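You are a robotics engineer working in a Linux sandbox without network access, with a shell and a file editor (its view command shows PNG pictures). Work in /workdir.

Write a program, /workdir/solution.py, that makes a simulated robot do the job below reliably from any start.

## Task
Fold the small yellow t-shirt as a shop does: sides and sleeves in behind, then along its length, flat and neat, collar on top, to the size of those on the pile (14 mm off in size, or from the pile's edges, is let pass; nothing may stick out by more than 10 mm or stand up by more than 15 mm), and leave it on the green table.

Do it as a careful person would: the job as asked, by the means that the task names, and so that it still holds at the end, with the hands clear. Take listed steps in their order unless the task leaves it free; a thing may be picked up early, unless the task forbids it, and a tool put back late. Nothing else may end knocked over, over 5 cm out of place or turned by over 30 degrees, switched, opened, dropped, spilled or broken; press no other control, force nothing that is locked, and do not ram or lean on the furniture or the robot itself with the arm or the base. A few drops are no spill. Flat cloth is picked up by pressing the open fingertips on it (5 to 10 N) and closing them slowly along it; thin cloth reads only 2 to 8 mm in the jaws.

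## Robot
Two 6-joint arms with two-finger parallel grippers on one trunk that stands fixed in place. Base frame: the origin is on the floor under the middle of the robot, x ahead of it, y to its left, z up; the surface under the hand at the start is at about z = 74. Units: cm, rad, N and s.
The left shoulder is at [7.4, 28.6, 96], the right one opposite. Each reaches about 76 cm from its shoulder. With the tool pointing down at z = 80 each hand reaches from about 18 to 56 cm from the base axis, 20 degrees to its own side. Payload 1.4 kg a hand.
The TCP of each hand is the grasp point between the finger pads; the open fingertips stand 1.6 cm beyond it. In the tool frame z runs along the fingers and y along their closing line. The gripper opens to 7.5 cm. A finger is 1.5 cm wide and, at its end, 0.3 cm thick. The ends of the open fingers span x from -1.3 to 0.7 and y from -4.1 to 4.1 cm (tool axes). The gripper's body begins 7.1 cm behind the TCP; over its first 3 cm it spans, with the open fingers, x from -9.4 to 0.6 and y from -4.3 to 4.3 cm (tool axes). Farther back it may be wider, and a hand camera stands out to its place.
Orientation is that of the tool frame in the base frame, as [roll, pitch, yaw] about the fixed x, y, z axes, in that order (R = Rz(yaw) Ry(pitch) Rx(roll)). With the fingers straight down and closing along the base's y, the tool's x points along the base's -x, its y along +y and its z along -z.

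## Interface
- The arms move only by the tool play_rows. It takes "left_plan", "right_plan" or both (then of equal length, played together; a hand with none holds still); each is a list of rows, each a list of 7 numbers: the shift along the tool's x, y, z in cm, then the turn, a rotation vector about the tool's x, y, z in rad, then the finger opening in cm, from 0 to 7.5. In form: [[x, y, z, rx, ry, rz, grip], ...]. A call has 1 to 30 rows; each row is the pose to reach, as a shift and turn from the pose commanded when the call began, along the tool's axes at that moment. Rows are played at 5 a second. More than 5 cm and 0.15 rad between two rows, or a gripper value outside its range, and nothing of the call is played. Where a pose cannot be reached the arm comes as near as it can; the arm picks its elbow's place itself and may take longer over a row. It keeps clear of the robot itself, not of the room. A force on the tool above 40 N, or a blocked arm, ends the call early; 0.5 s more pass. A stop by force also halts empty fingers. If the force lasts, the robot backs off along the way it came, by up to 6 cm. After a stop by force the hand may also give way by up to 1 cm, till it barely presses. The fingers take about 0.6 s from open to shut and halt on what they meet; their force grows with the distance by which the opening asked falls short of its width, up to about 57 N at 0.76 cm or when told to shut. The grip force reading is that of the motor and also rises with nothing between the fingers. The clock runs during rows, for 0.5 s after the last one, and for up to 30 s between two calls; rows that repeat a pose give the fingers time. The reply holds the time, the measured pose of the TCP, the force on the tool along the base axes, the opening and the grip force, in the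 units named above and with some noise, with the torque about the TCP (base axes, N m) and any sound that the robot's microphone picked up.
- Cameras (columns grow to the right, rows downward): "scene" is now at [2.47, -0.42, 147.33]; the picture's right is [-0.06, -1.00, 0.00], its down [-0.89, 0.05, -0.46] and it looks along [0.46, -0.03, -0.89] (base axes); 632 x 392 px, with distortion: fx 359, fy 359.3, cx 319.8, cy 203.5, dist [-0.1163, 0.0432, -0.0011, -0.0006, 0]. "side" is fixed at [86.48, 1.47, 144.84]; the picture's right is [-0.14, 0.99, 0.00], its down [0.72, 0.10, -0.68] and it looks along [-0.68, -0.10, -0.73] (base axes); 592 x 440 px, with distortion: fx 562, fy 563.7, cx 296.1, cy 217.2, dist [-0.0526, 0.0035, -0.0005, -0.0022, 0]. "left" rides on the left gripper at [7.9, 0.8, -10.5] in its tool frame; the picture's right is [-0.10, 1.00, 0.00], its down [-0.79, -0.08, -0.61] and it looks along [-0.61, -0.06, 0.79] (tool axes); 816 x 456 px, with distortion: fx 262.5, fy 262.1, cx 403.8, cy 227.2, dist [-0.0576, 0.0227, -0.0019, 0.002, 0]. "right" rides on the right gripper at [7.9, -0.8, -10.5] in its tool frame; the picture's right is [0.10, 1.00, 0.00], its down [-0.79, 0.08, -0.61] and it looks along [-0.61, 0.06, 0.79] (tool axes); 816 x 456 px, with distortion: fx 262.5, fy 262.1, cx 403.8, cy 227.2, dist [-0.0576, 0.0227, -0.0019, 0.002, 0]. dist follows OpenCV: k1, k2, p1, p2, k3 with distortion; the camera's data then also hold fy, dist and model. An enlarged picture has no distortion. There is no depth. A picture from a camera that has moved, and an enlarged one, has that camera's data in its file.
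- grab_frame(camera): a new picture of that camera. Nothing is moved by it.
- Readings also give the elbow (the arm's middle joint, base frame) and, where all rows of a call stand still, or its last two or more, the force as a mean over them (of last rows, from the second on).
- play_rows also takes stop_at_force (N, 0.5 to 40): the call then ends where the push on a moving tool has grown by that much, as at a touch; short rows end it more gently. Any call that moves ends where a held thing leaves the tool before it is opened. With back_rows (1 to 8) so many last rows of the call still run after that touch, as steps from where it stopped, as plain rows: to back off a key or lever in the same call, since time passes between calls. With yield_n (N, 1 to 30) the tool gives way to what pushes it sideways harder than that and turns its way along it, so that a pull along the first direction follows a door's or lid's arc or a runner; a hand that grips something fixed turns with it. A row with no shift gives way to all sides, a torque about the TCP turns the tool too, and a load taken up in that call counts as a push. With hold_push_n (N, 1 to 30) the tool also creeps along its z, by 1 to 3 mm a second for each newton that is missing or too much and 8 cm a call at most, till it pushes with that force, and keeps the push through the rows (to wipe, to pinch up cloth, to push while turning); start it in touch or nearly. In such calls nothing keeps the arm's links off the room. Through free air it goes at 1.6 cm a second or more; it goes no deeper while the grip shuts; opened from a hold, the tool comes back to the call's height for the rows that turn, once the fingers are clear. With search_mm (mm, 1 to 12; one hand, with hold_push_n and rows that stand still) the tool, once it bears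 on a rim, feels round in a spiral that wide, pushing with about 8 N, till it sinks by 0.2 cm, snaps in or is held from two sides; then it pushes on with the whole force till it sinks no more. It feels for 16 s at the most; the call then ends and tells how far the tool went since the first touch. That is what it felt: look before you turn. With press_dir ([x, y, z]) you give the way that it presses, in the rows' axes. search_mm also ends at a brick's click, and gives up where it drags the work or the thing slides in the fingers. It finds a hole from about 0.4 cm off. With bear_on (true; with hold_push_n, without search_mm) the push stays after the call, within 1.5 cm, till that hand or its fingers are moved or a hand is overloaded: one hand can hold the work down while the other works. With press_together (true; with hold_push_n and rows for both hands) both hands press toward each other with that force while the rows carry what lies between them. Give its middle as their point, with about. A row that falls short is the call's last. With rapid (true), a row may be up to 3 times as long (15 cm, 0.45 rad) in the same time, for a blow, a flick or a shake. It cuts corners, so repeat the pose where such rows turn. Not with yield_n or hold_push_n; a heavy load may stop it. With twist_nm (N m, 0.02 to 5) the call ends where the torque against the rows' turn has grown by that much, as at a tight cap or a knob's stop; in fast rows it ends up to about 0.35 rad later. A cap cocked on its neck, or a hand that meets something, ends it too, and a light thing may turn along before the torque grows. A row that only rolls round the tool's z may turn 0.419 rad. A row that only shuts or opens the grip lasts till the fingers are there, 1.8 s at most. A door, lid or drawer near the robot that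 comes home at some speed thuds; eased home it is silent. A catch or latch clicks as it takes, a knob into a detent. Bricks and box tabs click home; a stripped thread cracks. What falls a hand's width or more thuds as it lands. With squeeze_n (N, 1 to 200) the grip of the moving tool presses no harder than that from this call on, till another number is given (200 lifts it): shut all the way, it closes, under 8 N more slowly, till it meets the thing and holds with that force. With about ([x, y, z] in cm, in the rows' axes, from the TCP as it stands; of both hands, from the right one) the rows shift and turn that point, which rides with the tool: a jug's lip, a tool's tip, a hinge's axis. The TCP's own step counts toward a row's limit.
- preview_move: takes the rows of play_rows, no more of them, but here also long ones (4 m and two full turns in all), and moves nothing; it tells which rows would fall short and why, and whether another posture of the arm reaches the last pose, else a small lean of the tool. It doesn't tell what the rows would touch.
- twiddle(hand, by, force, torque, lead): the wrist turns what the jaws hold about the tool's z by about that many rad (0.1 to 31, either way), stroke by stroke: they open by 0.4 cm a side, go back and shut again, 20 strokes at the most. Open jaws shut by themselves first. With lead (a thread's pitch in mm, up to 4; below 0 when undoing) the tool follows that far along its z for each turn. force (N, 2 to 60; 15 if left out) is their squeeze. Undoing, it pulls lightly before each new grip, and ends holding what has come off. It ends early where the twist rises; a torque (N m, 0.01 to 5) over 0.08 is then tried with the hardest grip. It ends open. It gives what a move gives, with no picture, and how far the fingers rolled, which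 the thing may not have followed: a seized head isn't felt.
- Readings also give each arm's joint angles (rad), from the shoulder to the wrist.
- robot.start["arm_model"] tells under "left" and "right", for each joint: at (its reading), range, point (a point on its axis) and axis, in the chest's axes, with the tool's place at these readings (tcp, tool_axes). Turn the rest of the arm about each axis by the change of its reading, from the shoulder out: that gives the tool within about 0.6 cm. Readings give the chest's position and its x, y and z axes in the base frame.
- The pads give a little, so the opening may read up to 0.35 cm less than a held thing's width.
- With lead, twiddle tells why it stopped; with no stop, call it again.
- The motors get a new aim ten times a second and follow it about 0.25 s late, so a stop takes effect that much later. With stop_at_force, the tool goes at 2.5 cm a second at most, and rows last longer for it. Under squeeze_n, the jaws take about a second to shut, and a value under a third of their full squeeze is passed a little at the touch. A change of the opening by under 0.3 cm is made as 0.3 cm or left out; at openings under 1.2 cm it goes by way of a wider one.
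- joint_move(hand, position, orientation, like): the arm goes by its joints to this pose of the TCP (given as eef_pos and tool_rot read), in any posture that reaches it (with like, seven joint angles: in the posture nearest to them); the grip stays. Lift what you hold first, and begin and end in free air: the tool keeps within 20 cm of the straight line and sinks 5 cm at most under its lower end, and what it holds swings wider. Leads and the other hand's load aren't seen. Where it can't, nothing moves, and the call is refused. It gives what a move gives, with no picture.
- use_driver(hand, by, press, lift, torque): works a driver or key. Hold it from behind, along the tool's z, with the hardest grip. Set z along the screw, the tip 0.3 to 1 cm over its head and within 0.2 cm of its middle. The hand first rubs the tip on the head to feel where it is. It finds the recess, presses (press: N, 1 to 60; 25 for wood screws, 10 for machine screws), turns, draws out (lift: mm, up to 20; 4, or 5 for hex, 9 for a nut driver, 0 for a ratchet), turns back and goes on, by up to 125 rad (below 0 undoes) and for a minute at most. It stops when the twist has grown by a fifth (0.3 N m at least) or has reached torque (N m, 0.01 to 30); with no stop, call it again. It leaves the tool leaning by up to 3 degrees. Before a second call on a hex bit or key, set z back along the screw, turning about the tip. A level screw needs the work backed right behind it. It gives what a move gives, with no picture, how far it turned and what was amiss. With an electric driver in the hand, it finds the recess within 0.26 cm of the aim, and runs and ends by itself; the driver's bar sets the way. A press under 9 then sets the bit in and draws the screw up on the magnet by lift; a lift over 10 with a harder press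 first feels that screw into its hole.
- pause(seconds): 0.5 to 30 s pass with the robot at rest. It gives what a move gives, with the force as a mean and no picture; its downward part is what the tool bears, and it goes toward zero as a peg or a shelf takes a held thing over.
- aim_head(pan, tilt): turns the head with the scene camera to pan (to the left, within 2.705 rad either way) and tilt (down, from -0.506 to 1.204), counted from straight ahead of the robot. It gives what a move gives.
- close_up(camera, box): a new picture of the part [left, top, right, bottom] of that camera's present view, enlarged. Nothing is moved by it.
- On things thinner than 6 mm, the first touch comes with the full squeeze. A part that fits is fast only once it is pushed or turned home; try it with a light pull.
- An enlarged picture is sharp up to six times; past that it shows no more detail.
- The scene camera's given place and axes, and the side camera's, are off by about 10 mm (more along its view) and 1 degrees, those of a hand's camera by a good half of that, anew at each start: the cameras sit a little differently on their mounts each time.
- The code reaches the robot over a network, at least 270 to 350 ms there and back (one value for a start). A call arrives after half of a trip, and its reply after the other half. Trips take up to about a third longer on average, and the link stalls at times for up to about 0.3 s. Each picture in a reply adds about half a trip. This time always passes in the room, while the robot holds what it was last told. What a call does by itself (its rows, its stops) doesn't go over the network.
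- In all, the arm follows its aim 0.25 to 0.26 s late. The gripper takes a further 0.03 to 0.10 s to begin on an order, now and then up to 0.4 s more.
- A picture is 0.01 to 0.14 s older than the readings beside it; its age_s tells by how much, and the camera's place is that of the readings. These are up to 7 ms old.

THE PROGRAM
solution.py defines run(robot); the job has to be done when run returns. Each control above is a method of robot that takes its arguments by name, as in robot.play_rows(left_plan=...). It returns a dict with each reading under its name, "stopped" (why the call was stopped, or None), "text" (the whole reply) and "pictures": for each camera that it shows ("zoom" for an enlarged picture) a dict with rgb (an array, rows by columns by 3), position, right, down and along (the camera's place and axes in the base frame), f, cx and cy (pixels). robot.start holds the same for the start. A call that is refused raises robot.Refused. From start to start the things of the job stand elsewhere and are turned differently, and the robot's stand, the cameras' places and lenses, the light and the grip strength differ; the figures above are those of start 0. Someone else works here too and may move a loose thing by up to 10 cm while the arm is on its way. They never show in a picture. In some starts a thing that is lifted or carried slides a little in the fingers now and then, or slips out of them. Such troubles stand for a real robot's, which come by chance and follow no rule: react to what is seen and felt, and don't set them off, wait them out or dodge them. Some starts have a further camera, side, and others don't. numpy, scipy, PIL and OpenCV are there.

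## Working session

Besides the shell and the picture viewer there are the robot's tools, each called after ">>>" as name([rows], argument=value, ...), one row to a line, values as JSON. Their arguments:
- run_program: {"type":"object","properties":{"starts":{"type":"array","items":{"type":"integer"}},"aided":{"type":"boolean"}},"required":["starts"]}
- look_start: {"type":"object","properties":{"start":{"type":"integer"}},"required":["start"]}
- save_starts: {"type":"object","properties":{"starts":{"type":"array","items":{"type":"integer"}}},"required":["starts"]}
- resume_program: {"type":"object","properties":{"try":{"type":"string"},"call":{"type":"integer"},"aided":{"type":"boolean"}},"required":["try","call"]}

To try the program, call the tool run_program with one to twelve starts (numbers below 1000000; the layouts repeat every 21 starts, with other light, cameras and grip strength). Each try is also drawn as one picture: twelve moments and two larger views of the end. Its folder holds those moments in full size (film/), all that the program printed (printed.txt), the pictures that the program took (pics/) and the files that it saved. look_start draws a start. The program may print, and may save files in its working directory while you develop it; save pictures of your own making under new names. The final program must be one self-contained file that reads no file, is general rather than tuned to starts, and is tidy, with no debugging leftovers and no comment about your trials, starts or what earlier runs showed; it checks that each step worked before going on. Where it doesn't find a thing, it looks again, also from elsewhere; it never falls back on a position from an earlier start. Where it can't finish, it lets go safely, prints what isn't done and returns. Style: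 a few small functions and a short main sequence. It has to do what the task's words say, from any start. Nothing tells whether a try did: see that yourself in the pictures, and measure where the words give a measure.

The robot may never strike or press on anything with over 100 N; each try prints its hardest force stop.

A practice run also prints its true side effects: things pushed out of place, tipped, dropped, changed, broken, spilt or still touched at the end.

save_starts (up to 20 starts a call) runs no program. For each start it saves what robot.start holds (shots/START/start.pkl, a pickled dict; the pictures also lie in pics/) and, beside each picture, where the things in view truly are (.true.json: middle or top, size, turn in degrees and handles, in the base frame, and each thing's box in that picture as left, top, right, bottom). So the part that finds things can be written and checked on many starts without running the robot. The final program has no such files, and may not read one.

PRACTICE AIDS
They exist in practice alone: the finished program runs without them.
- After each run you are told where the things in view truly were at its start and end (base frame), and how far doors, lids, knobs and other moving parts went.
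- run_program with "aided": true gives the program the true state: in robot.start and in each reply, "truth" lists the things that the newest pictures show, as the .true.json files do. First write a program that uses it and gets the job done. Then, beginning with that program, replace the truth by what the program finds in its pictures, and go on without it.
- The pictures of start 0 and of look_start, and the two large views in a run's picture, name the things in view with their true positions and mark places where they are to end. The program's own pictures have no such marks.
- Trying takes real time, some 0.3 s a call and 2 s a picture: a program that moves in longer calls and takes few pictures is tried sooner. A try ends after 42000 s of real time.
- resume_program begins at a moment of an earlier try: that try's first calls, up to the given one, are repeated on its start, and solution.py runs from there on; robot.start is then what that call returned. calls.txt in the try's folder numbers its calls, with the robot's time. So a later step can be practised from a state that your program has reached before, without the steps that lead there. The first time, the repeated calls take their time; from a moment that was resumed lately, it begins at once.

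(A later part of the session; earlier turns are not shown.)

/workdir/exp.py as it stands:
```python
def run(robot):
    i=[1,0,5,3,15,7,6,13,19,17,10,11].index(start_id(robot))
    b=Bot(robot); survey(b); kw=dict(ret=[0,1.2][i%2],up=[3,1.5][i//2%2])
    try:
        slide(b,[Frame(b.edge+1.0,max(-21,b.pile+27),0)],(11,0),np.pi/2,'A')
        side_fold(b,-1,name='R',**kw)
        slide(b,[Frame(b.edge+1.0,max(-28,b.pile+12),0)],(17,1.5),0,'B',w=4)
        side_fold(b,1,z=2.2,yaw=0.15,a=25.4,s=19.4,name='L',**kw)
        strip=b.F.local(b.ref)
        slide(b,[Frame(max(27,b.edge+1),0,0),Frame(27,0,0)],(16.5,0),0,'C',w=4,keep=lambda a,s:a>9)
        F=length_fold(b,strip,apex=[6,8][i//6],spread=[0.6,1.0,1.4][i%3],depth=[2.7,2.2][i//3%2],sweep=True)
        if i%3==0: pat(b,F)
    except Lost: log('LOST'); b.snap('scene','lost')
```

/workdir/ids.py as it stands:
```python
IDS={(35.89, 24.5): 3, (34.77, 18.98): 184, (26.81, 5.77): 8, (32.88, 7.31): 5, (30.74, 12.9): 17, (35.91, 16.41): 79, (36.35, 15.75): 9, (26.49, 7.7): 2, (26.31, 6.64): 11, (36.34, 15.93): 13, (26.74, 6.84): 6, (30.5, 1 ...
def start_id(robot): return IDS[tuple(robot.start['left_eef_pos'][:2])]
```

View /workdir/tmp/a.png

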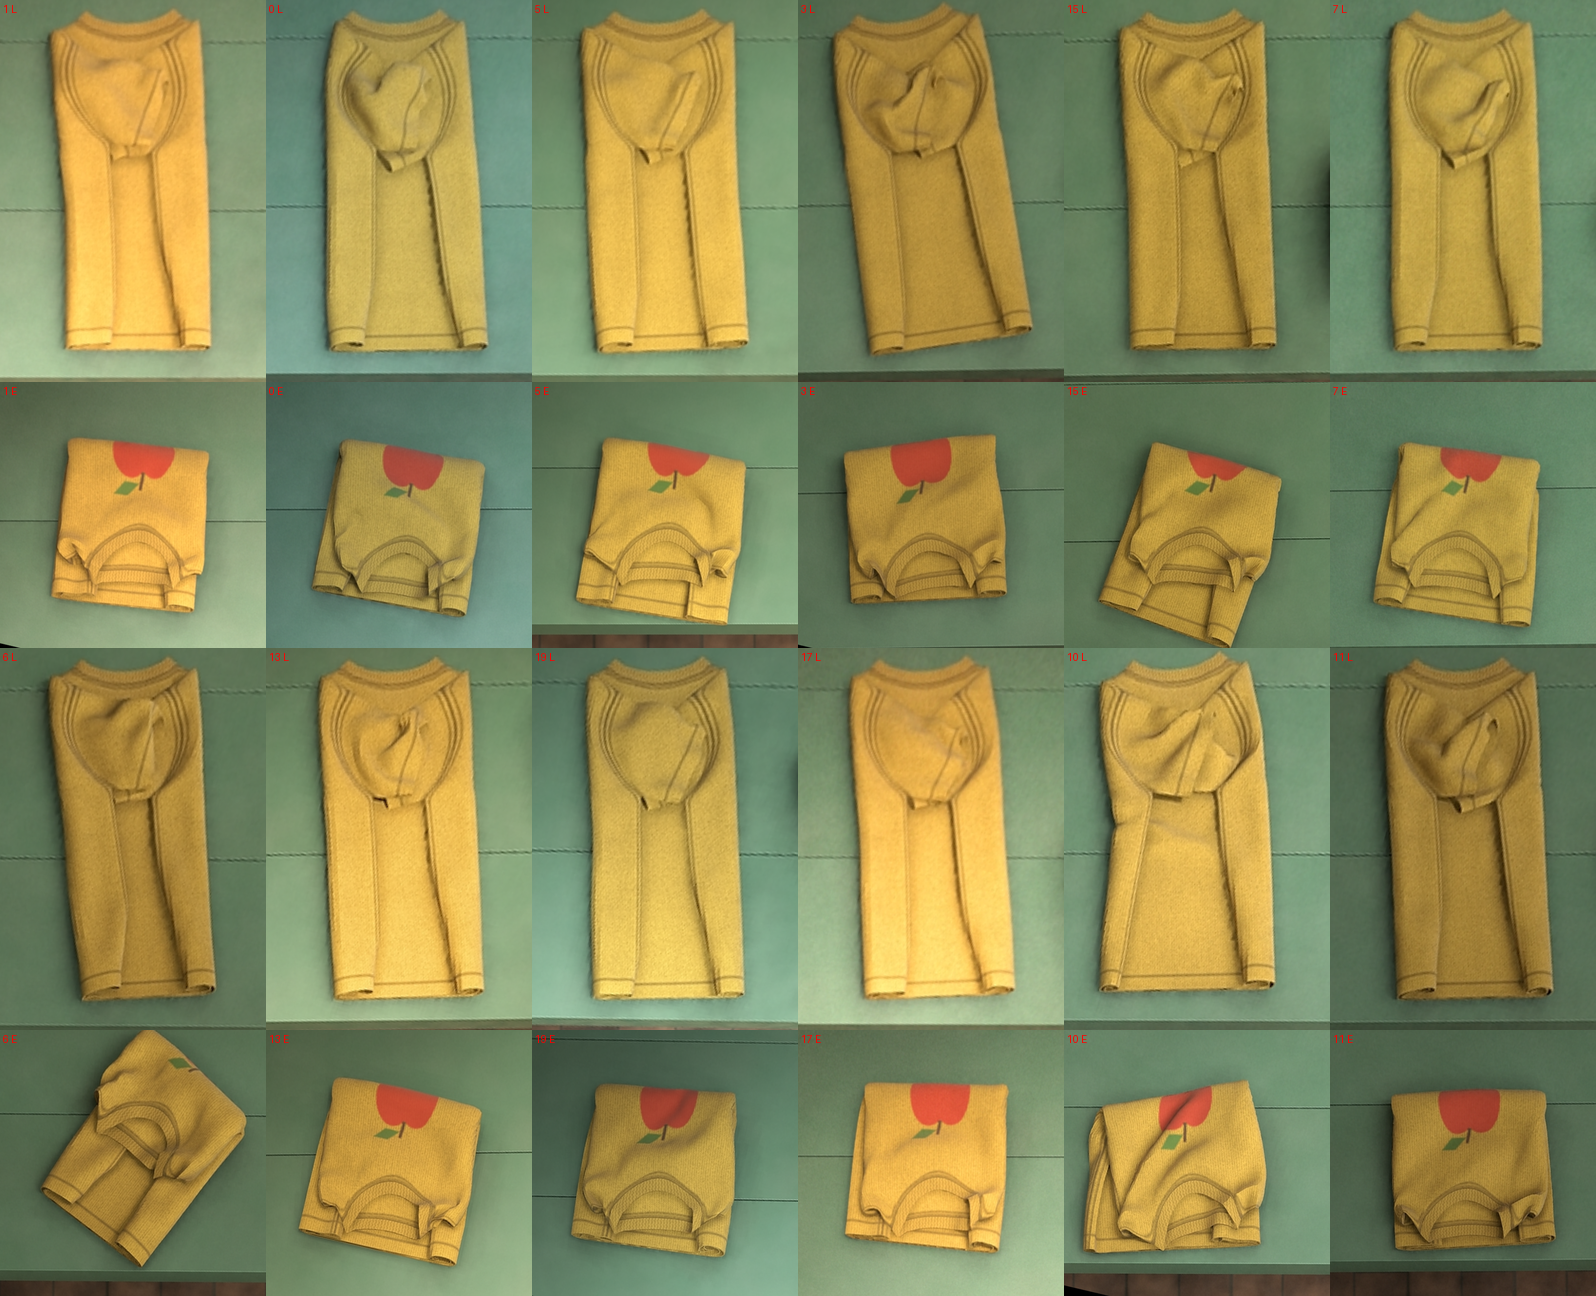

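```bash
cd /workdir; ls; wc -l lib.py steps.py exp.py ids.py; nproc
```

```text
__pycache__
exp.py
exp_dry.py
ids.py
kin.py
lib.py
mk.sh
pics
rep.py
runs
sheet.py
shots
solution.py
start0
steps.py
steps_old.py
tmp
  225 lib.py
  174 steps.py
   13 exp.py
    2 ids.py
  414 total
2
```

```bash
cd /workdir; cat lib.py
```

```text
import time
import cv2
import numpy as np
from scipy.spatial.transform import Rotation as Rot
from scipy.spatial import cKDTree
from scipy.optimize import least_squares
from scipy.ndimage import median_filter
TZ=74.0
np.set_printoptions(precision=2,suppress=True)
def log(*a):
    with open('log.txt','a') as f: print(*a,file=f)
BASE={'left':np.array([6.,30]),'right':np.array([6.,-30])}
TIP=np.array([0.5,0,1.6])
def tool(az,tilt):
    return Rot.from_euler('z',az)*Rot.from_euler('y',-tilt)*Rot.from_matrix(np.diag([-1.,1,-1]))
def project(p,X):
    d=np.asarray(X,float)-p['position']; z=d@p['along']
    x,y=d@p['right']/z,d@p['down']/z
    if p.get('dist') is not None:
        k1,k2,p1,p2,k3=p['dist']; r=np.minimum(x*x+y*y,4); g=1+k1*r+k2*r*r
        x,y=x*g+2*p1*x*y+p2*(r+2*x*x),y*g+p1*(r+2*y*y)+2*p2*x*y
    return np.stack([p['cx']+p['f']*x,p['cy']+p.get('fy',p['f'])*y],-1)
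def ortho(p,c,half=30,res=0.1,z=TZ+0.3):
    s=np.arange(half,-half,-res); X,Y=np.meshgrid(c[0]+s,c[1]+s,indexing='ij')
    uv=project(p,np.stack([X,Y,np.full_like(X,z)],-1)).astype(np.float32)
    return cv2.remap(np.ascontiguousarray(p['rgb']),uv[...,0],uv[...,1],cv2.INTER_LINEAR)
class Bot:
    def __init__(b,robot):
        b.r=robot; b.s=dict(robot.start); b.n=0; b.t0=time.time()
        if 'left_eef_pos' not in b.s: b.s.update(robot.pause(seconds=0.5))
        b.g={h:(0 if b.s[h+'_grip_width']<1.0 else b.s[h+'_grip_width']) for h in BASE}
        b.cam=None; b.fix=None; b.rim=0.25; b.off={h:np.zeros(3) for h in BASE}; b.turn={h:Rot.identity() for h in BASE}; b.tipv={}
        b.cmd={h:b.pose(h)+(b.g[h],) for h in BASE}
    def pose(b,h):
        R=Rot.from_euler('xyz',b.s[h+'_tool_rot']); return np.array(b.s[h+'_eef_pos'])+R.apply(TIP),R
    def log(b,tag,hs):
        for h in hs:
            p,R=b.pose(h)
            log(f"[{b.s['t']:.0f}s/{time.time()-b.t0:.0f}] {tag} {h[0]} tip {np.round(p+b.off[h],2)} F {b.s[h+'_force']} w {b.s[h+'_grip_width']} ff {b.s[h+'_finger_force']}",b.s['stopped'] or '')
    def at(b,h): return b.pose(h)[0]+b.off[h]
    def go(b,ways,step=3.0,tag='go',fine=False,**kw):
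        """ways: hand -> list of (tip, R[, grip]); equal lengths"""
        P={}
        for h in ways:
            lag=b.cmd[h][0]-b.pose(h)[0] if fine else 0
            P[h]=[b.cmd[h]]
            for w in ways[h]: P[h].append((np.array(w[0],float)-b.off[h]+lag,b.turn[h].inv()*w[1],w[2] if len(w)>2 else P[h][-1][2]))
        b.run(P,step,tag,**kw)
    def by(b,moves,step=3.0,tag='by',**kw):
        b.run({h:[b.cmd[h]]+[(b.cmd[h][0]+d,b.cmd[h][1],w) for d,w in moves[h]] for h in moves},step,tag,**kw)
    def run(b,P,step,tag,**kw):
        D={h:[] for h in P}; P={h:P[h][:1]+[(p,eased(h,p,R),g) for p,R,g in P[h][1:]] for h in P}
        for i in range(len(next(iter(P.values())))-1):
            n=int(np.ceil(max(max(np.linalg.norm(P[h][i+1][0]-P[h][i][0])/step,(P[h][i][1].inv()*P[h][i+1][1]).magnitude()/0.12,1e-3) for h in P)))
            for h in P:
                (p0,R0,g0),(p1,R1,g1)=P[h][i],P[h][i+1]; w=(R0.inv()*R1).as_rotvec()
                D[h]+=[(p0+(p1-p0)*k/n,R0*Rot.from_rotvec(w*k/n),g0+(g1-g0)*k/n) for k in range(1,n+1)]
        for a in range(0,len(next(iter(D.values()))),30):
            plans={}
            for h in P:
                p0,R0,_=b.cmd[h]; t0=p0-R0.apply(TIP)
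                plans[h+'_plan']=[[float(v) for v in np.r_[R0.inv().apply(p-R.apply(TIP)-t0),(R0.inv()*R).as_rotvec(),np.clip(g,0,7.5)]] for p,R,g in D[h][a:a+30]]
                b.cmd[h]=D[h][a:a+30][-1]
            b.s.update(b.r.play_rows(**plans,**kw)); b.log(tag,P)
            odd=[l for l in b.s['text'].split('\n') if not l.startswith(('left_','right_','t:','chest','head','left joints','right joints'))]
            if odd or b.s['stopped']:
                log('      !',odd)
                for h in P: b.cmd[h]=b.pose(h)+(b.cmd[h][2],)
                break
    def zoom(b,c,half=30,name=None,camera='scene',res=0.1):
        if camera!='scene' or b.cam is None:
            p=b.r.grab_frame(camera=camera)['pictures'][camera]
            if camera=='scene': b.cam=p
        else: p=b.cam
        uv=project(p,[[c[0]+i*half,c[1]+j*half,TZ] for i in(-1,1) for j in(-1,1)])
        H,W=p['rgb'].shape[:2]
        lo=np.clip(uv.min(0),0,[W-20,H-20]);hi=np.clip(uv.max(0),20,[W,H])
        r=b.r.close_up(camera=camera,box=[int(v) for v in (*lo,*hi)]); p=r['pictures']['zoom']
        for o in r.get('truth') or []:
            if 'yellow' in o['name'] and name: log('   truth',name,{k:o[k] for k in o if k not in('name','box','centre')}); b.truth=o
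        if camera=='scene' and b.fix: p=corrected(p,*b.fix)
        if name: b.save(ortho(p,c,half,res),name)
        return p
    def snap(b,camera,name):
        p=b.r.grab_frame(camera=camera)['pictures'][camera]; b.save(p['rgb'],name+'_'+camera); return p
    def save(b,im,name):
        b.n+=1; cv2.imwrite(f'v{b.n:02d}_{name}.png',np.ascontiguousarray(im[...,::-1]))
    def head(b,c):
        b.s.update(b.r.aim_head(pan=float(np.arctan2(c[1],c[0]+3)),tilt=float(np.arctan2(148-TZ,np.hypot(*c[:2])-3)))); b.cam=None
    def sight(b,h,ref,name=None,keep=True,reach=32,touch=False):
        p=b.r.grab_frame(camera=h)['pictures'][h]; tip,R=b.pose(h); w=b.s[h+'_grip_width']
        if name: b.save(p['rgb'],name+'_'+h)
        first=h not in b.tipv
        if first:
            b.tipv[h]=finger_tips(p,tip,R,w); log('   tipv',h,b.tipv[h])
        seen=p['position']+R.apply(b.tipv[h]); x0=np.r_[b.off[h]+tip-seen,b.turn[h].as_rotvec()]
        sd=np.array([2,2,1.5,.06,.06,.06])*(1 if first else 0.5)
        if touch: x0[2],sd[2]=TZ+0.1-seen[2],0.1
        x,q,n=register(p,seen,gripper_mask(p,seen,R,w),ref,x0,sd,55 if first else reach,TZ+b.rim)
        off=seen+x[:3]-tip
        log(f'   sight {h} {name or ""} at {np.round(tip+off,2)} off {np.round(off,2)} turn {np.round(np.degrees(x[3:]),1)} q {q:.2f} n {n}')
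        if keep: b.off[h]=off; b.turn[h]=Rot.from_rotvec(x[3:])
        return tip+off
PARK={'left':([30,24,96],tool(-0.2,0)),'right':([18,-54,96],tool(-1.0,0))}
def shirt_truth(s):
    o=[o for o in s['truth'] if 'yellow' in o['name']][0]
    c=np.array(o['own_corners'])[:,:2]; hem=(c[0]+c[1])/2; v=c[2]-c[3]; v/=np.linalg.norm(v)
    return hem,np.array([v[1],-v[0]]),v

HALF=[(0,0),(0,13.45),(20.45,13.6),(19.2,17.2),(26.3,21.7),(27.1,21.3),(31.2,14.3),(34.9,5.9),(35.9,4.7),(34.9,2.4),(34.65,0)]
SHAPE=np.array(HALF+[(a,-s) for a,s in HALF[-2::-1]])
def densify(poly,step=0.1):
    return np.vstack([np.linspace(a,b,max(2,int(np.linalg.norm(b-a)/step)),endpoint=False) for a,b in zip(poly[:-1],poly[1:])])
def rays(p,uv):
    if not len(uv): return np.zeros((0,3))
    K=np.array([[p['f'],0,p['cx']],[0,p.get('fy',p['f']),p['cy']],[0,0,1.]])
    d=np.zeros(5) if p.get('dist') is None else np.array(p['dist'],float)
    xy=cv2.undistortPoints(np.asarray(uv,float).reshape(-1,1,2),K,d).reshape(-1,2)
    return xy[:,:1]*p['right']+xy[:,1:]*p['down']+p['along']
def hit(o,d,z=TZ+0.25):
    return (o+d*((z-o[2])/np.minimum(d[:,2:],-1e-3)))[:,:2]
def chroma(rgb):
    """redness and blueness against the green table's own colour, and where there is light enough to tell"""
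    r,g,b=cv2.split(cv2.GaussianBlur(rgb.astype(np.float32),(0,0),1.0)+1)
    red,blue,lit=np.log(r/g),np.log(b/g),np.maximum(r,g)>32; table=lit&(red<-0.07)&(blue<-0.08)
    r0,b0=(np.median(red[table]),np.median(blue[table])) if table.sum()>200 else (-0.2,-0.27)
    return red-r0,blue-b0,lit
def colours(rgb):
    red,blue,lit=chroma(rgb)
    return lit&(red>0.2)&(blue<-0.25),lit&(red<0.1)&(blue>-0.15)&(blue<0.12)
def edge_pixels(p,reach=4,one=False):
    yellow,green=colours(p['rgb'])
    yellow=cv2.morphologyEx(yellow.astype(np.uint8),cv2.MORPH_OPEN,np.ones((3,3),np.uint8))
    green=cv2.morphologyEx(green.astype(np.uint8),cv2.MORPH_OPEN,np.ones((2,2),np.uint8))
    near=cv2.dilate(green,np.ones((2*reach+1,)*2,np.uint8)); H,W=yellow.shape
    cs=[c[:,0] for c in cv2.findContours(yellow,cv2.RETR_EXTERNAL,cv2.CHAIN_APPROX_NONE)[0] if cv2.contourArea(c)>400]
    cs=[c[(near[c[:,1],c[:,0]]>0)&(c.min(1)>2)&(c[:,0]<W-3)&(c[:,1]<H-3)] for c in cs]
    if one and cs: return max(cs,key=len)
    return np.vstack(cs) if cs else np.zeros((0,2),int)
def outline(p,z=TZ+0.25,one=False):
    return hit(p['position'],rays(p,edge_pixels(p,one=one)),z)
class Frame:
    def __init__(f,x,y,th,k=1.0): f.x=np.array([x,y,th,k]); f.o=np.array([x,y]); f.th=th; f.k=k; f.u=np.array([np.cos(th),np.sin(th)]); f.v=np.array([-f.u[1],f.u[0]])
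    def __call__(f,a,s,z=0): return np.r_[f.o+f.k*(a*f.u+s*f.v),TZ+z]
    def local(f,P): return np.c_[(P[:,:2]-f.o)@f.u,(P[:,:2]-f.o)@f.v]/f.k
    def world(f,Q): return f.o+f.k*(Q[:,:1]*f.u+Q[:,1:]*f.v)
def fit(P,ref,f0,scale=False,sig=(1.5,0.3)):
    T=cKDTree(ref); P=P[::max(1,len(P)//400)]; x=f0.x[:4 if scale else 3]
    mk=lambda x:Frame(*x) if scale else Frame(*x,f0.k)
    res=lambda x:T.query(mk(x).local(P))[0]
    for s in sig: x=least_squares(res,x,loss='cauchy',f_scale=s,x_scale=[1,1,.05,.05][:len(x)],max_nfev=30).x
    return mk(x),float((res(x)<0.5).mean())
def find_shirt(P):
    c=(P.min(0)+P.max(0))/2; ref=densify(SHAPE)
    return max((fit(P,ref,Frame(*(c-17.5*np.array([np.cos(t),np.sin(t)])),t),True) for t in(-0.3,0,0.3)),key=lambda r:r[1])
def finger_tips(p,tip,R,w):
    """middle of the fingertips in the tool's axes, from the camera"""
    red=cv2.GaussianBlur(p['rgb'][...,0].astype(np.float32),(0,0),0.7); uv=[]
    for y in(-1,1):
        u,v=project(p,tip+R.apply([0,y*(w/2+0.2),0])).astype(int)
        win=red[v-28:v+32,u-30:u+30]; n,lab=cv2.connectedComponents((win<0.66*np.median(win[:25])).astype(np.uint8))
        if not lab[-1].any(): return None
        ys,xs=np.nonzero(lab==np.bincount(lab[-1][lab[-1]>0]).argmax())
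        if ys.min()==0: return None
        uv.append([u-30+xs[ys<=ys.min()+2].mean(),v-28+ys.min()])
    d=R.inv().apply(rays(p,uv)); d/=np.linalg.norm(d[:,[0,2]],axis=1)[:,None]
    return d.mean(0)*(w+0.5)/(d[1,1]-d[0,1])
def gripper_mask(p,tip,R,w):
    m=np.zeros(p['rgb'].shape[:2],np.uint8)
    parts=[[(0.2,y*w/2,0.2),(0.2,y*(w/2+0.5),0.2),(-2,y*w/2,0),(-8,y*w/2,-7),(0.2,y*w/2,-8),(0.2,y*(w/2+2.4),-7)] for y in(-1,1)]
    parts.append([(x,y,z) for x,z in((0.3,-7.3),(1,-12)) for y in(-6.5,6.5)])
    for q in parts: cv2.fillConvexPoly(m,cv2.convexHull(project(p,tip+R.apply(q)).astype(np.int32)),1)
    return cv2.dilate(m,np.ones((13,13),np.uint8))>0
def register(p,tip,hidden,ref,x0,sd,reach=32,z=TZ+0.25):
    """error of the tip's place and of the hand's turn, from the cloth's outline in a hand picture"""
    uv=edge_pixels(p,18); d=rays(p,uv[~hidden[uv[:,1],uv[:,0]]]); d/=np.linalg.norm(d,axis=1)[:,None]
    d=d[(d[:,2]<-0.25)&(np.linalg.norm(hit(p['position'],d)-tip[:2],axis=1)<reach)]
    if len(d)<20: return x0,0.0,len(d)
    d=d[::max(1,len(d)//200)]; T=cKDTree(ref); arm=p['position']-tip; wt=np.sqrt(-d[:,2])
    def res(x):
        Q=Rot.from_rotvec(x[3:]); return T.query(hit(tip+x[:3]+Q.apply(arm),Q.apply(d),z))[0]*wt
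    x=x0
    for s,n in((1.5,30),(0.5,60),(0.2,100)):
        x=least_squares(lambda x:np.r_[np.sqrt(np.log1p((res(x)/s)**2)*n/len(d)),(x-x0)/sd],x,x_scale=sd,max_nfev=25).x
    return x,float((res(x)<0.3).mean()),len(d)
def slack(h,tip,R):
    """how far the arm is from being stretched or at its wrist's stop (below 0: too near), and the normal of the arm's plane"""
    W=tip+R.apply([-4.39,0,-16.64]-TIP); r=np.r_[W[:2]-BASE[h],0]; r/=np.linalg.norm(r)
    z=R.apply([0,0,1]); link=np.arctan2(z@r,z[2])%(2*np.pi)
    x,y=np.linalg.norm(W[:2]-BASE[h])-2-7.4*np.sin(link),W[2]-96-7.4*np.cos(link); D=np.hypot(x,y)
    fore=np.arctan2(x,y)+np.arccos(np.clip((D*D+25.23**2-26.4**2)/(2*D*25.23),-1,1))+0.24
    return min((50.6-D)/10,1.48-(link-fore)),np.array([r[1],-r[0],0])
def eased(h,tip,R,spare=0.0):
    """R, leant outward no more than it takes to reach the point"""
    m,n=slack(h,tip,R); Q=R
    for t in np.arange(0.02,0.9,0.02):
        if m>=spare: break
        Q=Rot.from_rotvec(n*t)*R; m=slack(h,tip,Q)[0]
    return Q
def table_map(p,F,res=0.25):
    """near edge of the table (x) and the points of the pile's top"""
    c=F(17,-12)[:2]; im=cv2.GaussianBlur(ortho(p,c,55,res,TZ).astype(np.float32),(0,0),1.2)+2
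    s=np.arange(55,-55,-res); X,Y=np.meshgrid(c[0]+s,c[1]+s,indexing='ij')
    red,blue=np.log(im[...,0]/im[...,1]),np.log(im[...,2]/im[...,1]); seen=im.max(2)>20
    top=seen&(X>F.o[0])&(X<F.o[0]+35)&(np.abs(Y-F.o[1])<30)&(red<0); r0,b0=np.median(red[top]),np.median(blue[top])
    table=(seen&(red<r0+0.15))|(blue<b0-0.25)
    band=np.abs(Y[0]-F.o[1])<16; front=X[:,0]<F.o[0]+6
    edge=X[front,0][np.argmin(median_filter(table[front][:,band].mean(1),11)>0.5)]+1.45
    other=(seen&(blue>b0+0.11)&(red<r0+0.1)&(X>edge+3)&(X<edge+45)&(Y<F.o[1])).astype(np.uint8)
    n,lab,st,_=cv2.connectedComponentsWithStats(cv2.morphologyEx(other,cv2.MORPH_OPEN,np.ones((7,7),np.uint8)))
    if n<2: return edge,None
    k=lab==1+st[1:,4].argmax(); o=p['position']
    return edge,hit(o,np.c_[X[k],Y[k],np.full(k.sum(),TZ)]-o,TZ+3.5)

def corrected(p,about,x):
    Q=Rot.from_rotvec(x[3:]); return {**p,'position':about+x[:3]+Q.apply(p['position']-about),**{k:Q.apply(p[k]) for k in('right','down','along')}}
def calibrate(p,F):
    """height and lean of the head camera, from the known outline of the flat shirt"""
    d=rays(p,edge_pixels(p,one=True)); d=d[::max(1,len(d)//400)]; T=cKDTree(densify(SHAPE)); c=F(17,0); arm=p['position']-c
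    sd=np.array([2,2,1.5,.025,.025,.03]); G=Frame(*(c[:2]-17*F.u),F.th)
    def res(x):
        Q=Rot.from_rotvec(x[3:]); return T.query(G.local(hit(c+x[:3]+Q.apply(arm),Q.apply(d),TZ+0.4)))[0]
    x=least_squares(lambda x:np.r_[np.sqrt(np.log1p((res(x)/0.2)**2)*150/len(d)),x/sd],np.zeros(6),x_scale=sd,max_nfev=40).x
    log('   calib',x[:3],np.degrees(x[3:]),np.median(res(x)).round(3),(res(x)<0.3).mean().round(2))
    return c,x
```

```bash
cd /workdir; cat steps.py; echo ------; cat exp.py
```

```text
UP=np.array([0,0,1.]); I=Rot.identity(); H='right'; SG={'left':1,'right':-1}
class Lost(Exception): pass
def V(v): return np.r_[v,0]
def park(b): b.go({h:[PARK[h]] for h in PARK},4.5)
def view(b,F,name=None,half=26):
    P=outline(b.zoom(F(17,0),half,name),TZ+0.4); return P[np.linalg.norm(P-F(17,0)[:2],axis=1)<36]
def survey(b):
    park(b); b.head([48,-12]); p=b.r.grab_frame(camera='scene')['pictures']['scene']; b.cam=p
    P=outline(p,one=True); c=(P.min(0)+P.max(0))/2; z=b.zoom(c,27,'start'); F,q=find_shirt(outline(z,TZ+0.4,True)); b.fix=calibrate(z,F)
    b.ref=outline(corrected(z,*b.fix),TZ+0.4,True); F,q=fit(b.ref,densify(SHAPE),Frame(*F.x[:3]))
    b.edge,pile=table_map(corrected(p,*b.fix),F); b.pile=pile[:,1].max(); b.F=F
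    log('SURVEY',F.x,round(q,2),'edge',round(b.edge,1),'pile',round(b.pile,1))
    d=F(16,0)[:2]-BASE['left']; az=np.arctan2(d[1],d[0]); d=V(d/np.linalg.norm(d))
    b.go({'left':[(F(16,0,11)-d*15,tool(az,0.35))]},4.5); b.sight('left',b.ref,'first')
    b.go({'left':[PARK['left']]},4.5)
    b.go({H:[(F(12,0,14),tool(F.th,0.1))]},4.5); b.sight(H,b.ref)
def track(b,P,F,keep=lambda a,s:a>-99,ref=None):
    ref=b.F.local(b.ref) if ref is None else ref; ref=ref[keep(*ref.T)]; return fit(P[keep(*F.local(P).T)],ref,F,sig=(1.5,0.6,0.25))
def relook(b,F,name,keep=lambda a,s:a>-99):
    park(b); P=view(b,F,name,28); G,q=track(b,P,F,keep); b.F,b.ref=G,P
    log('   RELOOK',name,G.x,'off',G.x-F.x,round(q,2)); return G
def back(R): z=R.apply([0,0,1]); return -z*[1,1,0]/abs(z[2])
def touch(b,G,w):
    b.go({h:[(P+UP*2,R)] for h,(P,R) in G.items()},1,'near',fine=True)
    b.go({h:[(P+UP*0.5,R),(P-UP*1.2+back(R)*1.2,R)] for h,(P,R) in G.items()},0.8,'press',fine=True)
    for i in range(2):
        light={h:back(R)-UP for h,(P,R) in G.items() if b.s[h+'_force'][2]<4.5}
        if light: b.by({h:[(d*.5,w),(d,w)] for h,d in light.items()},tag='more')
def press(b,G,w,tol=None,name=None,reach=32):
    b.go({h:[(P+UP*8,R,w),(P+UP*4,R)] for h,(P,R) in G.items()},4,'over')
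    for h in G: b.sight(h,b.ref,reach=reach)
    def creep(h,P): d=V(P[:2]-BASE[h]); r=np.linalg.norm(d); return d/r*np.interp(r,[50,60],[0,0.6])
    todo={h:(P-creep(h,P),R) for h,(P,R) in G.items()}; got={}
    for i in range(2):
        touch(b,todo,w)
        if tol is None: return {h:b.at(h) for h in G}
        got.update({h:b.sight(h,b.ref,name+'press',False,12,True) for h in todo}); miss={h:(G[h][0]-got[h])*[1,1,0] for h in todo}; log('   MISS',miss)
        todo={h:(todo[h][0]+miss[h]*0.6,G[h][1]) for h in todo if np.linalg.norm(miss[h])>tol}
        if not todo or i==1: return got
        b.go({h:[(b.at(h)+UP*1,R),(b.at(h)+UP*3.5,R)] for h,(P,R) in todo.items()},1.5,'again')
def between(F,G,k,about):
    """the frame part way from F to G, turning about the shirt's point `about`"""
    th=F.th+(G.th-F.th)*k; c=F(*about)[:2]*(1-k)+G(*about)[:2]*k
    return Frame(*(c-Frame(0,0,th)(*about)[:2]),th)
def slide(b,stops,at,turn,name,w=7.5,speed=1.5,keep=lambda a,s:a>-99):
    F=b.F; G=stops[-1]; log('SLIDE',F.x,'to',G.x); t=0 if turn else max(aim(H,f(*at),f.th,least=0) for f in[F]+stops)
    pose=lambda F:eased(H,F(*at),tool(F.th+turn,t),0.1 if turn else 0)
    got=F.local(press(b,{H:(F(*at),pose(F))},w)[H][None])[0]; lag=b.cmd[H][0]-b.pose(H)[0]; z=b.at(H)[2]-TZ; lag[:2]=0; way=[]
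    for f,g in zip([F]+stops,stops):
        n=int(max(abs(g.th-f.th)*20,np.linalg.norm(g(*at)-f(*at)))/speed)+1; way+=[between(f,g,k/n,at) for k in range(1,n+1)]
    b.go({H:[(f(*got,z)+lag,pose(f)) for f in way]},3,'slide')
    rest=(G(*got)-b.at(H))*[1,1,0]
    if np.linalg.norm(rest)>0.5: b.by({H:[(rest,w)]},1,'rest')
    b.go({H:[(b.at(H)+UP*1,pose(G)),(b.at(H)+UP*8,pose(G))]},3,'lift')
    return relook(b,G,name,keep)
def side_line(P,F,sg):
    """where the fold lies at the hem and at the shoulder; nan where it is hidden"""
    a,s=F.local(P).T; s=s*sg; k=(s>4)&(s<13.8)
    at=lambda t,d=1.5:np.median(s[k&(np.abs(a-t)<d)]) if (k&(np.abs(a-t)<d)).sum()>4 else np.nan
    log('      prof',np.array([at(t) for t in range(3,32,4)]).round(1))
    return np.array([at(2.5),at(28.5,2.5)])
def nip(b,G,w,name,pin=1.6,n=6,reach=32,tol=0.7,hard=0,film=False):
    """G: hand -> place of the inner finger, turn of the tool, side of the outer finger"""
    out={h:R.apply([0,sg,0])*[1,1,0] for h,(P,R,sg) in G.items()}
    got=press(b,{h:(P+out[h]*w/2,R) for h,(P,R,sg) in G.items()},w,tol,name,reach)
    if hard: b.by({h:[((back(G[h][1])-UP)*hard,w)] for h in G},0.5,tag='hard')
    gs=list(np.linspace(w,0,n+1)[1:])+[0]; w0=w
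    for j,part in enumerate([gs[:7],gs[7:10],gs[10:13],gs[13:]] if film else [gs]):
        b.by({h:[(-out[h]*pin*(w0-g)/2,g) for g in part] for h in G},tag='shut'); w0=part[-1]
        if film:
            for h in G: b.snap(h,f'film{j}')
    b.go({h:[(b.at(h)+UP*2.5,G[h][1])] for h in G},3,'up')
    return {h:got[h]-out[h]*w/2 for h in G if b.s[h+'_grip_width']>0.015}
def pinch(b,G,w,name,shift,**kw):
    got={}
    for i in range(4):
        got.update(nip(b,{h:(P+shift[h]*i,R,sg) for h,(P,R,sg) in G.items() if h not in got},w,name,**kw)); log('   TRY',name,i,list(got))
        if len(got)==len(G): return got
    raise Lost()
def held(b,hs):
    if min(b.s[h+'_grip_width'] for h in hs)<0.015:
        for h in hs: b.snap(h,'lost')
        raise Lost()
def settle(b,G,tol=0.3,n=2,tag='settle'):
    for i in range(n):
        b.go({h:[G[h]] for h in G},1.0,tag,fine=True)
        G={h:G[h] for h in G if np.linalg.norm((b.at(h)-G[h][0])*[1,1,0.5])>=tol}
        if not G: break
def aim(h,P,az,L=I,most=0.6,least=0.1):
    for t in np.arange(least,most+0.01,0.05):
        if slack(h,P,L*tool(az,t))[0]>0.08: break
    return t
def release(b,ways,sweep=False):
    M={}
    for h,way in ways.items():
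        bk=-b.cmd[h][1].apply([0,0,1]); bk=way*(bk@way)+UP*bk[2]
        M[h]=[(UP*0.3,1.0),(UP*0.6+way*0.5,1.6),(UP*0.9+way*5,1.6),(UP*7+way*7,1.6)] if sweep else [(UP*0.5,1.0),(UP*1.2+bk*0.5,2.0),(UP*1.5+bk*3,2.0),(UP*6+bk*4,2.0)]
    b.by(M,2.3,'free')
def side_fold(b,sg,want=(7.9,7.6),ret=0,a=25.9,s=19.4,w=4.0,dip=2.0,lean=0.45,high=0.55,z=1.5,yaw=0.0,end=(-0.3,1.5),up=3.0,name='side'):
    F=b.F; fl=want[1]; L=lambda k:Rot.from_rotvec(V(F.u)*sg*lean*k)
    t0=aim(H,F(a,sg*(s+2),1),F.th+yaw); t1=aim(H,F(a+1.5,sg*(2*fl-s),3),F.th,L(1),0.5)
    R=lambda k,l=0.3:L(k*l)*tool(F.th+yaw*(1-k),min(0.6,t0+(t1-t0)*k+0.3*np.sin(np.pi*k)))
    log('FOLD',sg,'tilts',round(t0,2),round(t1,2),a,s,'dip',dip,'high',high,'yaw',yaw,'lean',lean,'ret',ret,'up',up)
    b.go({H:[(F(a,sg*(2*fl-s),9),R(1,.6),w)]},4.5); b.sight(H,b.ref); place=b.off[H],b.turn[H]
    got=F.local(pinch(b,{H:(F(a,sg*s),R(0),sg)},w,name,{H:-V(F.u*0.4+F.v*sg*0.3)})[H][None])[0]; a,s=got[0],abs(got[1])
    r=s-fl; arc=lambda t:(F(a-dip*np.interp(t/np.pi,[0,.5,.8,1],[0,.55,1,.8]),sg*(fl+(r-3.5*t/np.pi)*np.cos(t)),1.5+(z+up-1.5)*t/np.pi+high*r*np.sin(t)),R(t/np.pi))
    b.go({H:[arc(t) for t in(0.6,1.0,1.4)]},3,'rise'); held(b,[H])
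    keep=lambda a,s:(sg*s<5)
    F2,q=track(b,view(b,F),F,keep); log('   PICK',got,'shift',F2.x-F.x,round(q,2)); F=F2
    b.off[H],b.turn[H]=place
    b.go({H:[arc(t) for t in(1.8,2.2,2.55,2.85)]},3,'fall')
    b.go({H:[(F(a+0.2,sg*(2*fl-s+2.6),z+up),R(1))]},1.5,'land',fine=True)
    for i in range(5):
        P=view(b,F); F,q=track(b,P,F,keep); line=side_line(P,F,sg); A,S=F.local(b.at(H)[None])[0]*[1,sg]
        log('   HELD',round(A-a,2),round(S-(2*fl-s),2),'z',round(b.at(H)[2]-TZ,1),'LINE',line,round(q,2))
        e=line[0]-want[0]
        if not e>0.25 or i==4: break
        d=np.clip(e/1.7,0.4,1.4); settle(b,{H:(F(A+d,sg*(S-0.35*d),z+up),R(1))})
    settle(b,{H:(F(A-ret,sg*(2*fl-s+end[1]),z),R(1,1))}); A,S=F.local(b.at(H)[None])[0]*[1,sg]; log('   END',round(A-a,2),round(S-(2*fl-s),2))
    release(b,{H:-sg*V(F.v)}); F=relook(b,F,name,keep); line=side_line(b.ref,F,sg); log('   DONE',name,line)
    oblique(b,F(24,0),name+'_side')
    return line
def sides(strip,lo,hi):
    A,S=strip.T; return {h:np.median(SG[h]*S[(A>lo)&(A<hi)&(SG[h]*S>5)]) for h in SG}
def corner(F,P,h,az,depth):
    Q=F.local(P); Q=Q[SG[h]*Q[:,1]>6]; d=np.array([np.sin(az),SG[h]*np.cos(az)]); k=Q@d
    c=Q[k>k.max()-0.5].mean(0); log('   CORNER',h,c); return F(*(c-d*(depth-0.25)))
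def measure(b,F,name):
    p=b.zoom(F(9,0),15,name,res=0.05); lo,hi=(F.local(outline(p,TZ+z,True)) for z in(0.3,1.7))
    hem=np.percentile(lo[:,0],8); cut=lambda t:hi[np.abs(hi[:,0]-t)<0.7,1]
    log('   SIZE',name,'len',round(hi[:,0].max()-lo[:,0].min(),1),'hem',round(hem,1),'wid',round(np.ptp(hi[:,1]),1),'L',np.array([max(cut(t),default=0) for t in range(1,17,3)]).round(1),'R',np.array([min(cut(t),default=0) for t in range(1,17,3)]).round(1))
def length_fold(b,strip,az=(50,110),depth=2.7,w=4.5,lean=0.45,z=2.6,gap=0.6,sweep=False,apex=8,spread=1.0,name='E'):
    F=b.F; top=sides(strip,27,32); low=sides(strip,2,8); log('LAST',F.x,az,'apex',apex,'spread',spread,'depth',depth,np.array([*top.values(),*low.values()])); b.rim=0.5
    def R(h,k,l): return Rot.from_rotvec(-V(F.v)*l)*tool(F.th-SG[h]*np.radians(az[0]+(az[1]-az[0])*k),0.6)
    b.go({h:[(np.array([41,F(5,SG[h]*11)[1],TZ+11]),R(h,1,lean),w)] for h in SG},4.5)
    for h in SG: b.sight(h,b.ref,name+'pre')
    place={h:(b.off[h],b.turn[h]) for h in SG}
    got=pinch(b,{h:(corner(F,b.ref,h,np.radians(az[0]),depth),R(h,0,0),SG[h]) for h in SG},w,name,{h:-V(F.u*0.15+F.v*SG[h]*0.15) for h in SG},reach=14,tol=1.2)
    got={h:F.local(got[h][None])[0] for h in SG}; log('   PICK',got)
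    for h in SG: b.snap(h,name+'up')
    F0=F; ahead=0; goal=max(b.edge+1.0,35); short=goal-F.o[0]
    for i in range(3):
        ahead+=max(0,short+0.5)
        b.go({h:[(F0(got[h][0]+ahead*k-0.5,got[h][1]+SG[h]*spread*k,3+2*k),R(h,0,min(0.45,ahead*k*0.05))) for k in(0.5,1)] for h in SG},1.5,'lift'); held(b,SG)
        P=view(b,F0,name+'_lift'); Q=F.local(P); hem=np.percentile(Q[np.abs(Q[:,1])<6,0],10)
        F,q=track(b,P,Frame(*F(hem,0)[:2],F.th),lambda a,s:a<13,strip); short=goal-F.o[0]; log('   HEM',F.x,round(q,2),'short',round(short,1),{h:F.local(b.at(h)[None])[0] for h in SG})
        if short<0.6: break
    mid=(low['left']-low['right']-top['left']+top['right'])/2
    def way(h):
        a,s=got[h]; s+=SG[h]*spread; to=35.9+gap-a
        return [(F(x,s+mid*k,y),R(h,k,0.15+(lean-0.15)*k)) for x,y,k in[(a-apex+1,apex,0.45),(18,apex,0.8),(to+7,apex*0.85,1),(to+3.5,z+2.2,1),(to,z,1)]]
    for h in SG: b.off[h],b.turn[h]=(b.off[h]+place[h][0])/2,place[h][1]
    b.go({h:way(h)[:2] for h in SG},2,'top'); held(b,SG); oblique(b,F(15,0),name+'_top_side',22)
    F2,q=track(b,view(b,F,name+'_top'),F,lambda a,s:a<10,strip); log('   TOP shift',F2.x-F.x,round(q,2))
    if q>0.6: F=F2
    for h in SG: b.off[h]=place[h][0]
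    b.go({h:way(h)[2:4] for h in SG},2,'fall')
    F2,q=track(b,view(b,F,name+'_low'),F,lambda a,s:a<4,strip); log('   LOW shift',F2.x-F.x,round(q,2))
    if q>0.6: F=F2
    settle(b,{h:way(h)[4] for h in SG}); log('   END',{h:F.local(np.array([b.at(h),way(h)[4][0]])).ravel() for h in SG})
    for h in SG: b.snap(h,name+'held')
    b.zoom(F(9,0),18,name+'_held')
    unit=lambda d:d*[1,1,0]/np.hypot(*d[:2])
    release(b,{h:unit(-R(h,1,lean).apply([0,SG[h],0])) for h in SG},sweep); park(b)
    measure(b,F,name); oblique(b,F(9,0),name+'_side'); return F
def pat(b,F):
    for a in(9,15.5):
        P=F(a,0); R=tool(F.th,aim(H,P,F.th)); b.go({H:[(P+UP*9,R,7.5),(P+UP*4.5,R)]},4,'pat'); b.go({H:[(P-UP*0.5+back(R),R)]},1,'pat',fine=True); b.go({H:[(b.at(H)+UP*8,R)]},2,'pat')
    park(b); measure(b,F,'P'); oblique(b,F(9,0),'P_side')
def oblique(b,c,name,half=14):
    if 'side' not in b.r.start['pictures']: return
    p=b.r.start['pictures']['side']; u,v=project(p,c); k=half*p['f']/np.linalg.norm(c-p['position'])
    box=[int(max(0,u-k)),int(max(0,v-k)),int(min(p['rgb'].shape[1],u+k)),int(min(p['rgb'].shape[0],v+k))]
    if min(box[2]-box[0],box[3]-box[1])>30: b.save(b.r.close_up(camera='side',box=box)['pictures']['zoom']['rgb'],name)
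------
def run(robot):
    i=[1,0,5,3,15,7,6,13,19,17,10,11].index(start_id(robot))
    b=Bot(robot); survey(b); kw=dict(ret=[0,1.2][i%2],up=[3,1.5][i//2%2])
    try:
        slide(b,[Frame(b.edge+1.0,max(-21,b.pile+27),0)],(11,0),np.pi/2,'A')
        side_fold(b,-1,name='R',**kw)
        slide(b,[Frame(b.edge+1.0,max(-28,b.pile+12),0)],(17,1.5),0,'B',w=4)
        side_fold(b,1,z=2.2,yaw=0.15,a=25.4,s=19.4,name='L',**kw)
        strip=b.F.local(b.ref)
        slide(b,[Frame(max(27,b.edge+1),0,0),Frame(27,0,0)],(16.5,0),0,'C',w=4,keep=lambda a,s:a>9)
        F=length_fold(b,strip,apex=[6,8][i//6],spread=[0.6,1.0,1.4][i%3],depth=[2.7,2.2][i//3%2],sweep=True)
        if i%3==0: pat(b,F)
    except Lost: log('LOST'); b.snap('scene','lost')
```

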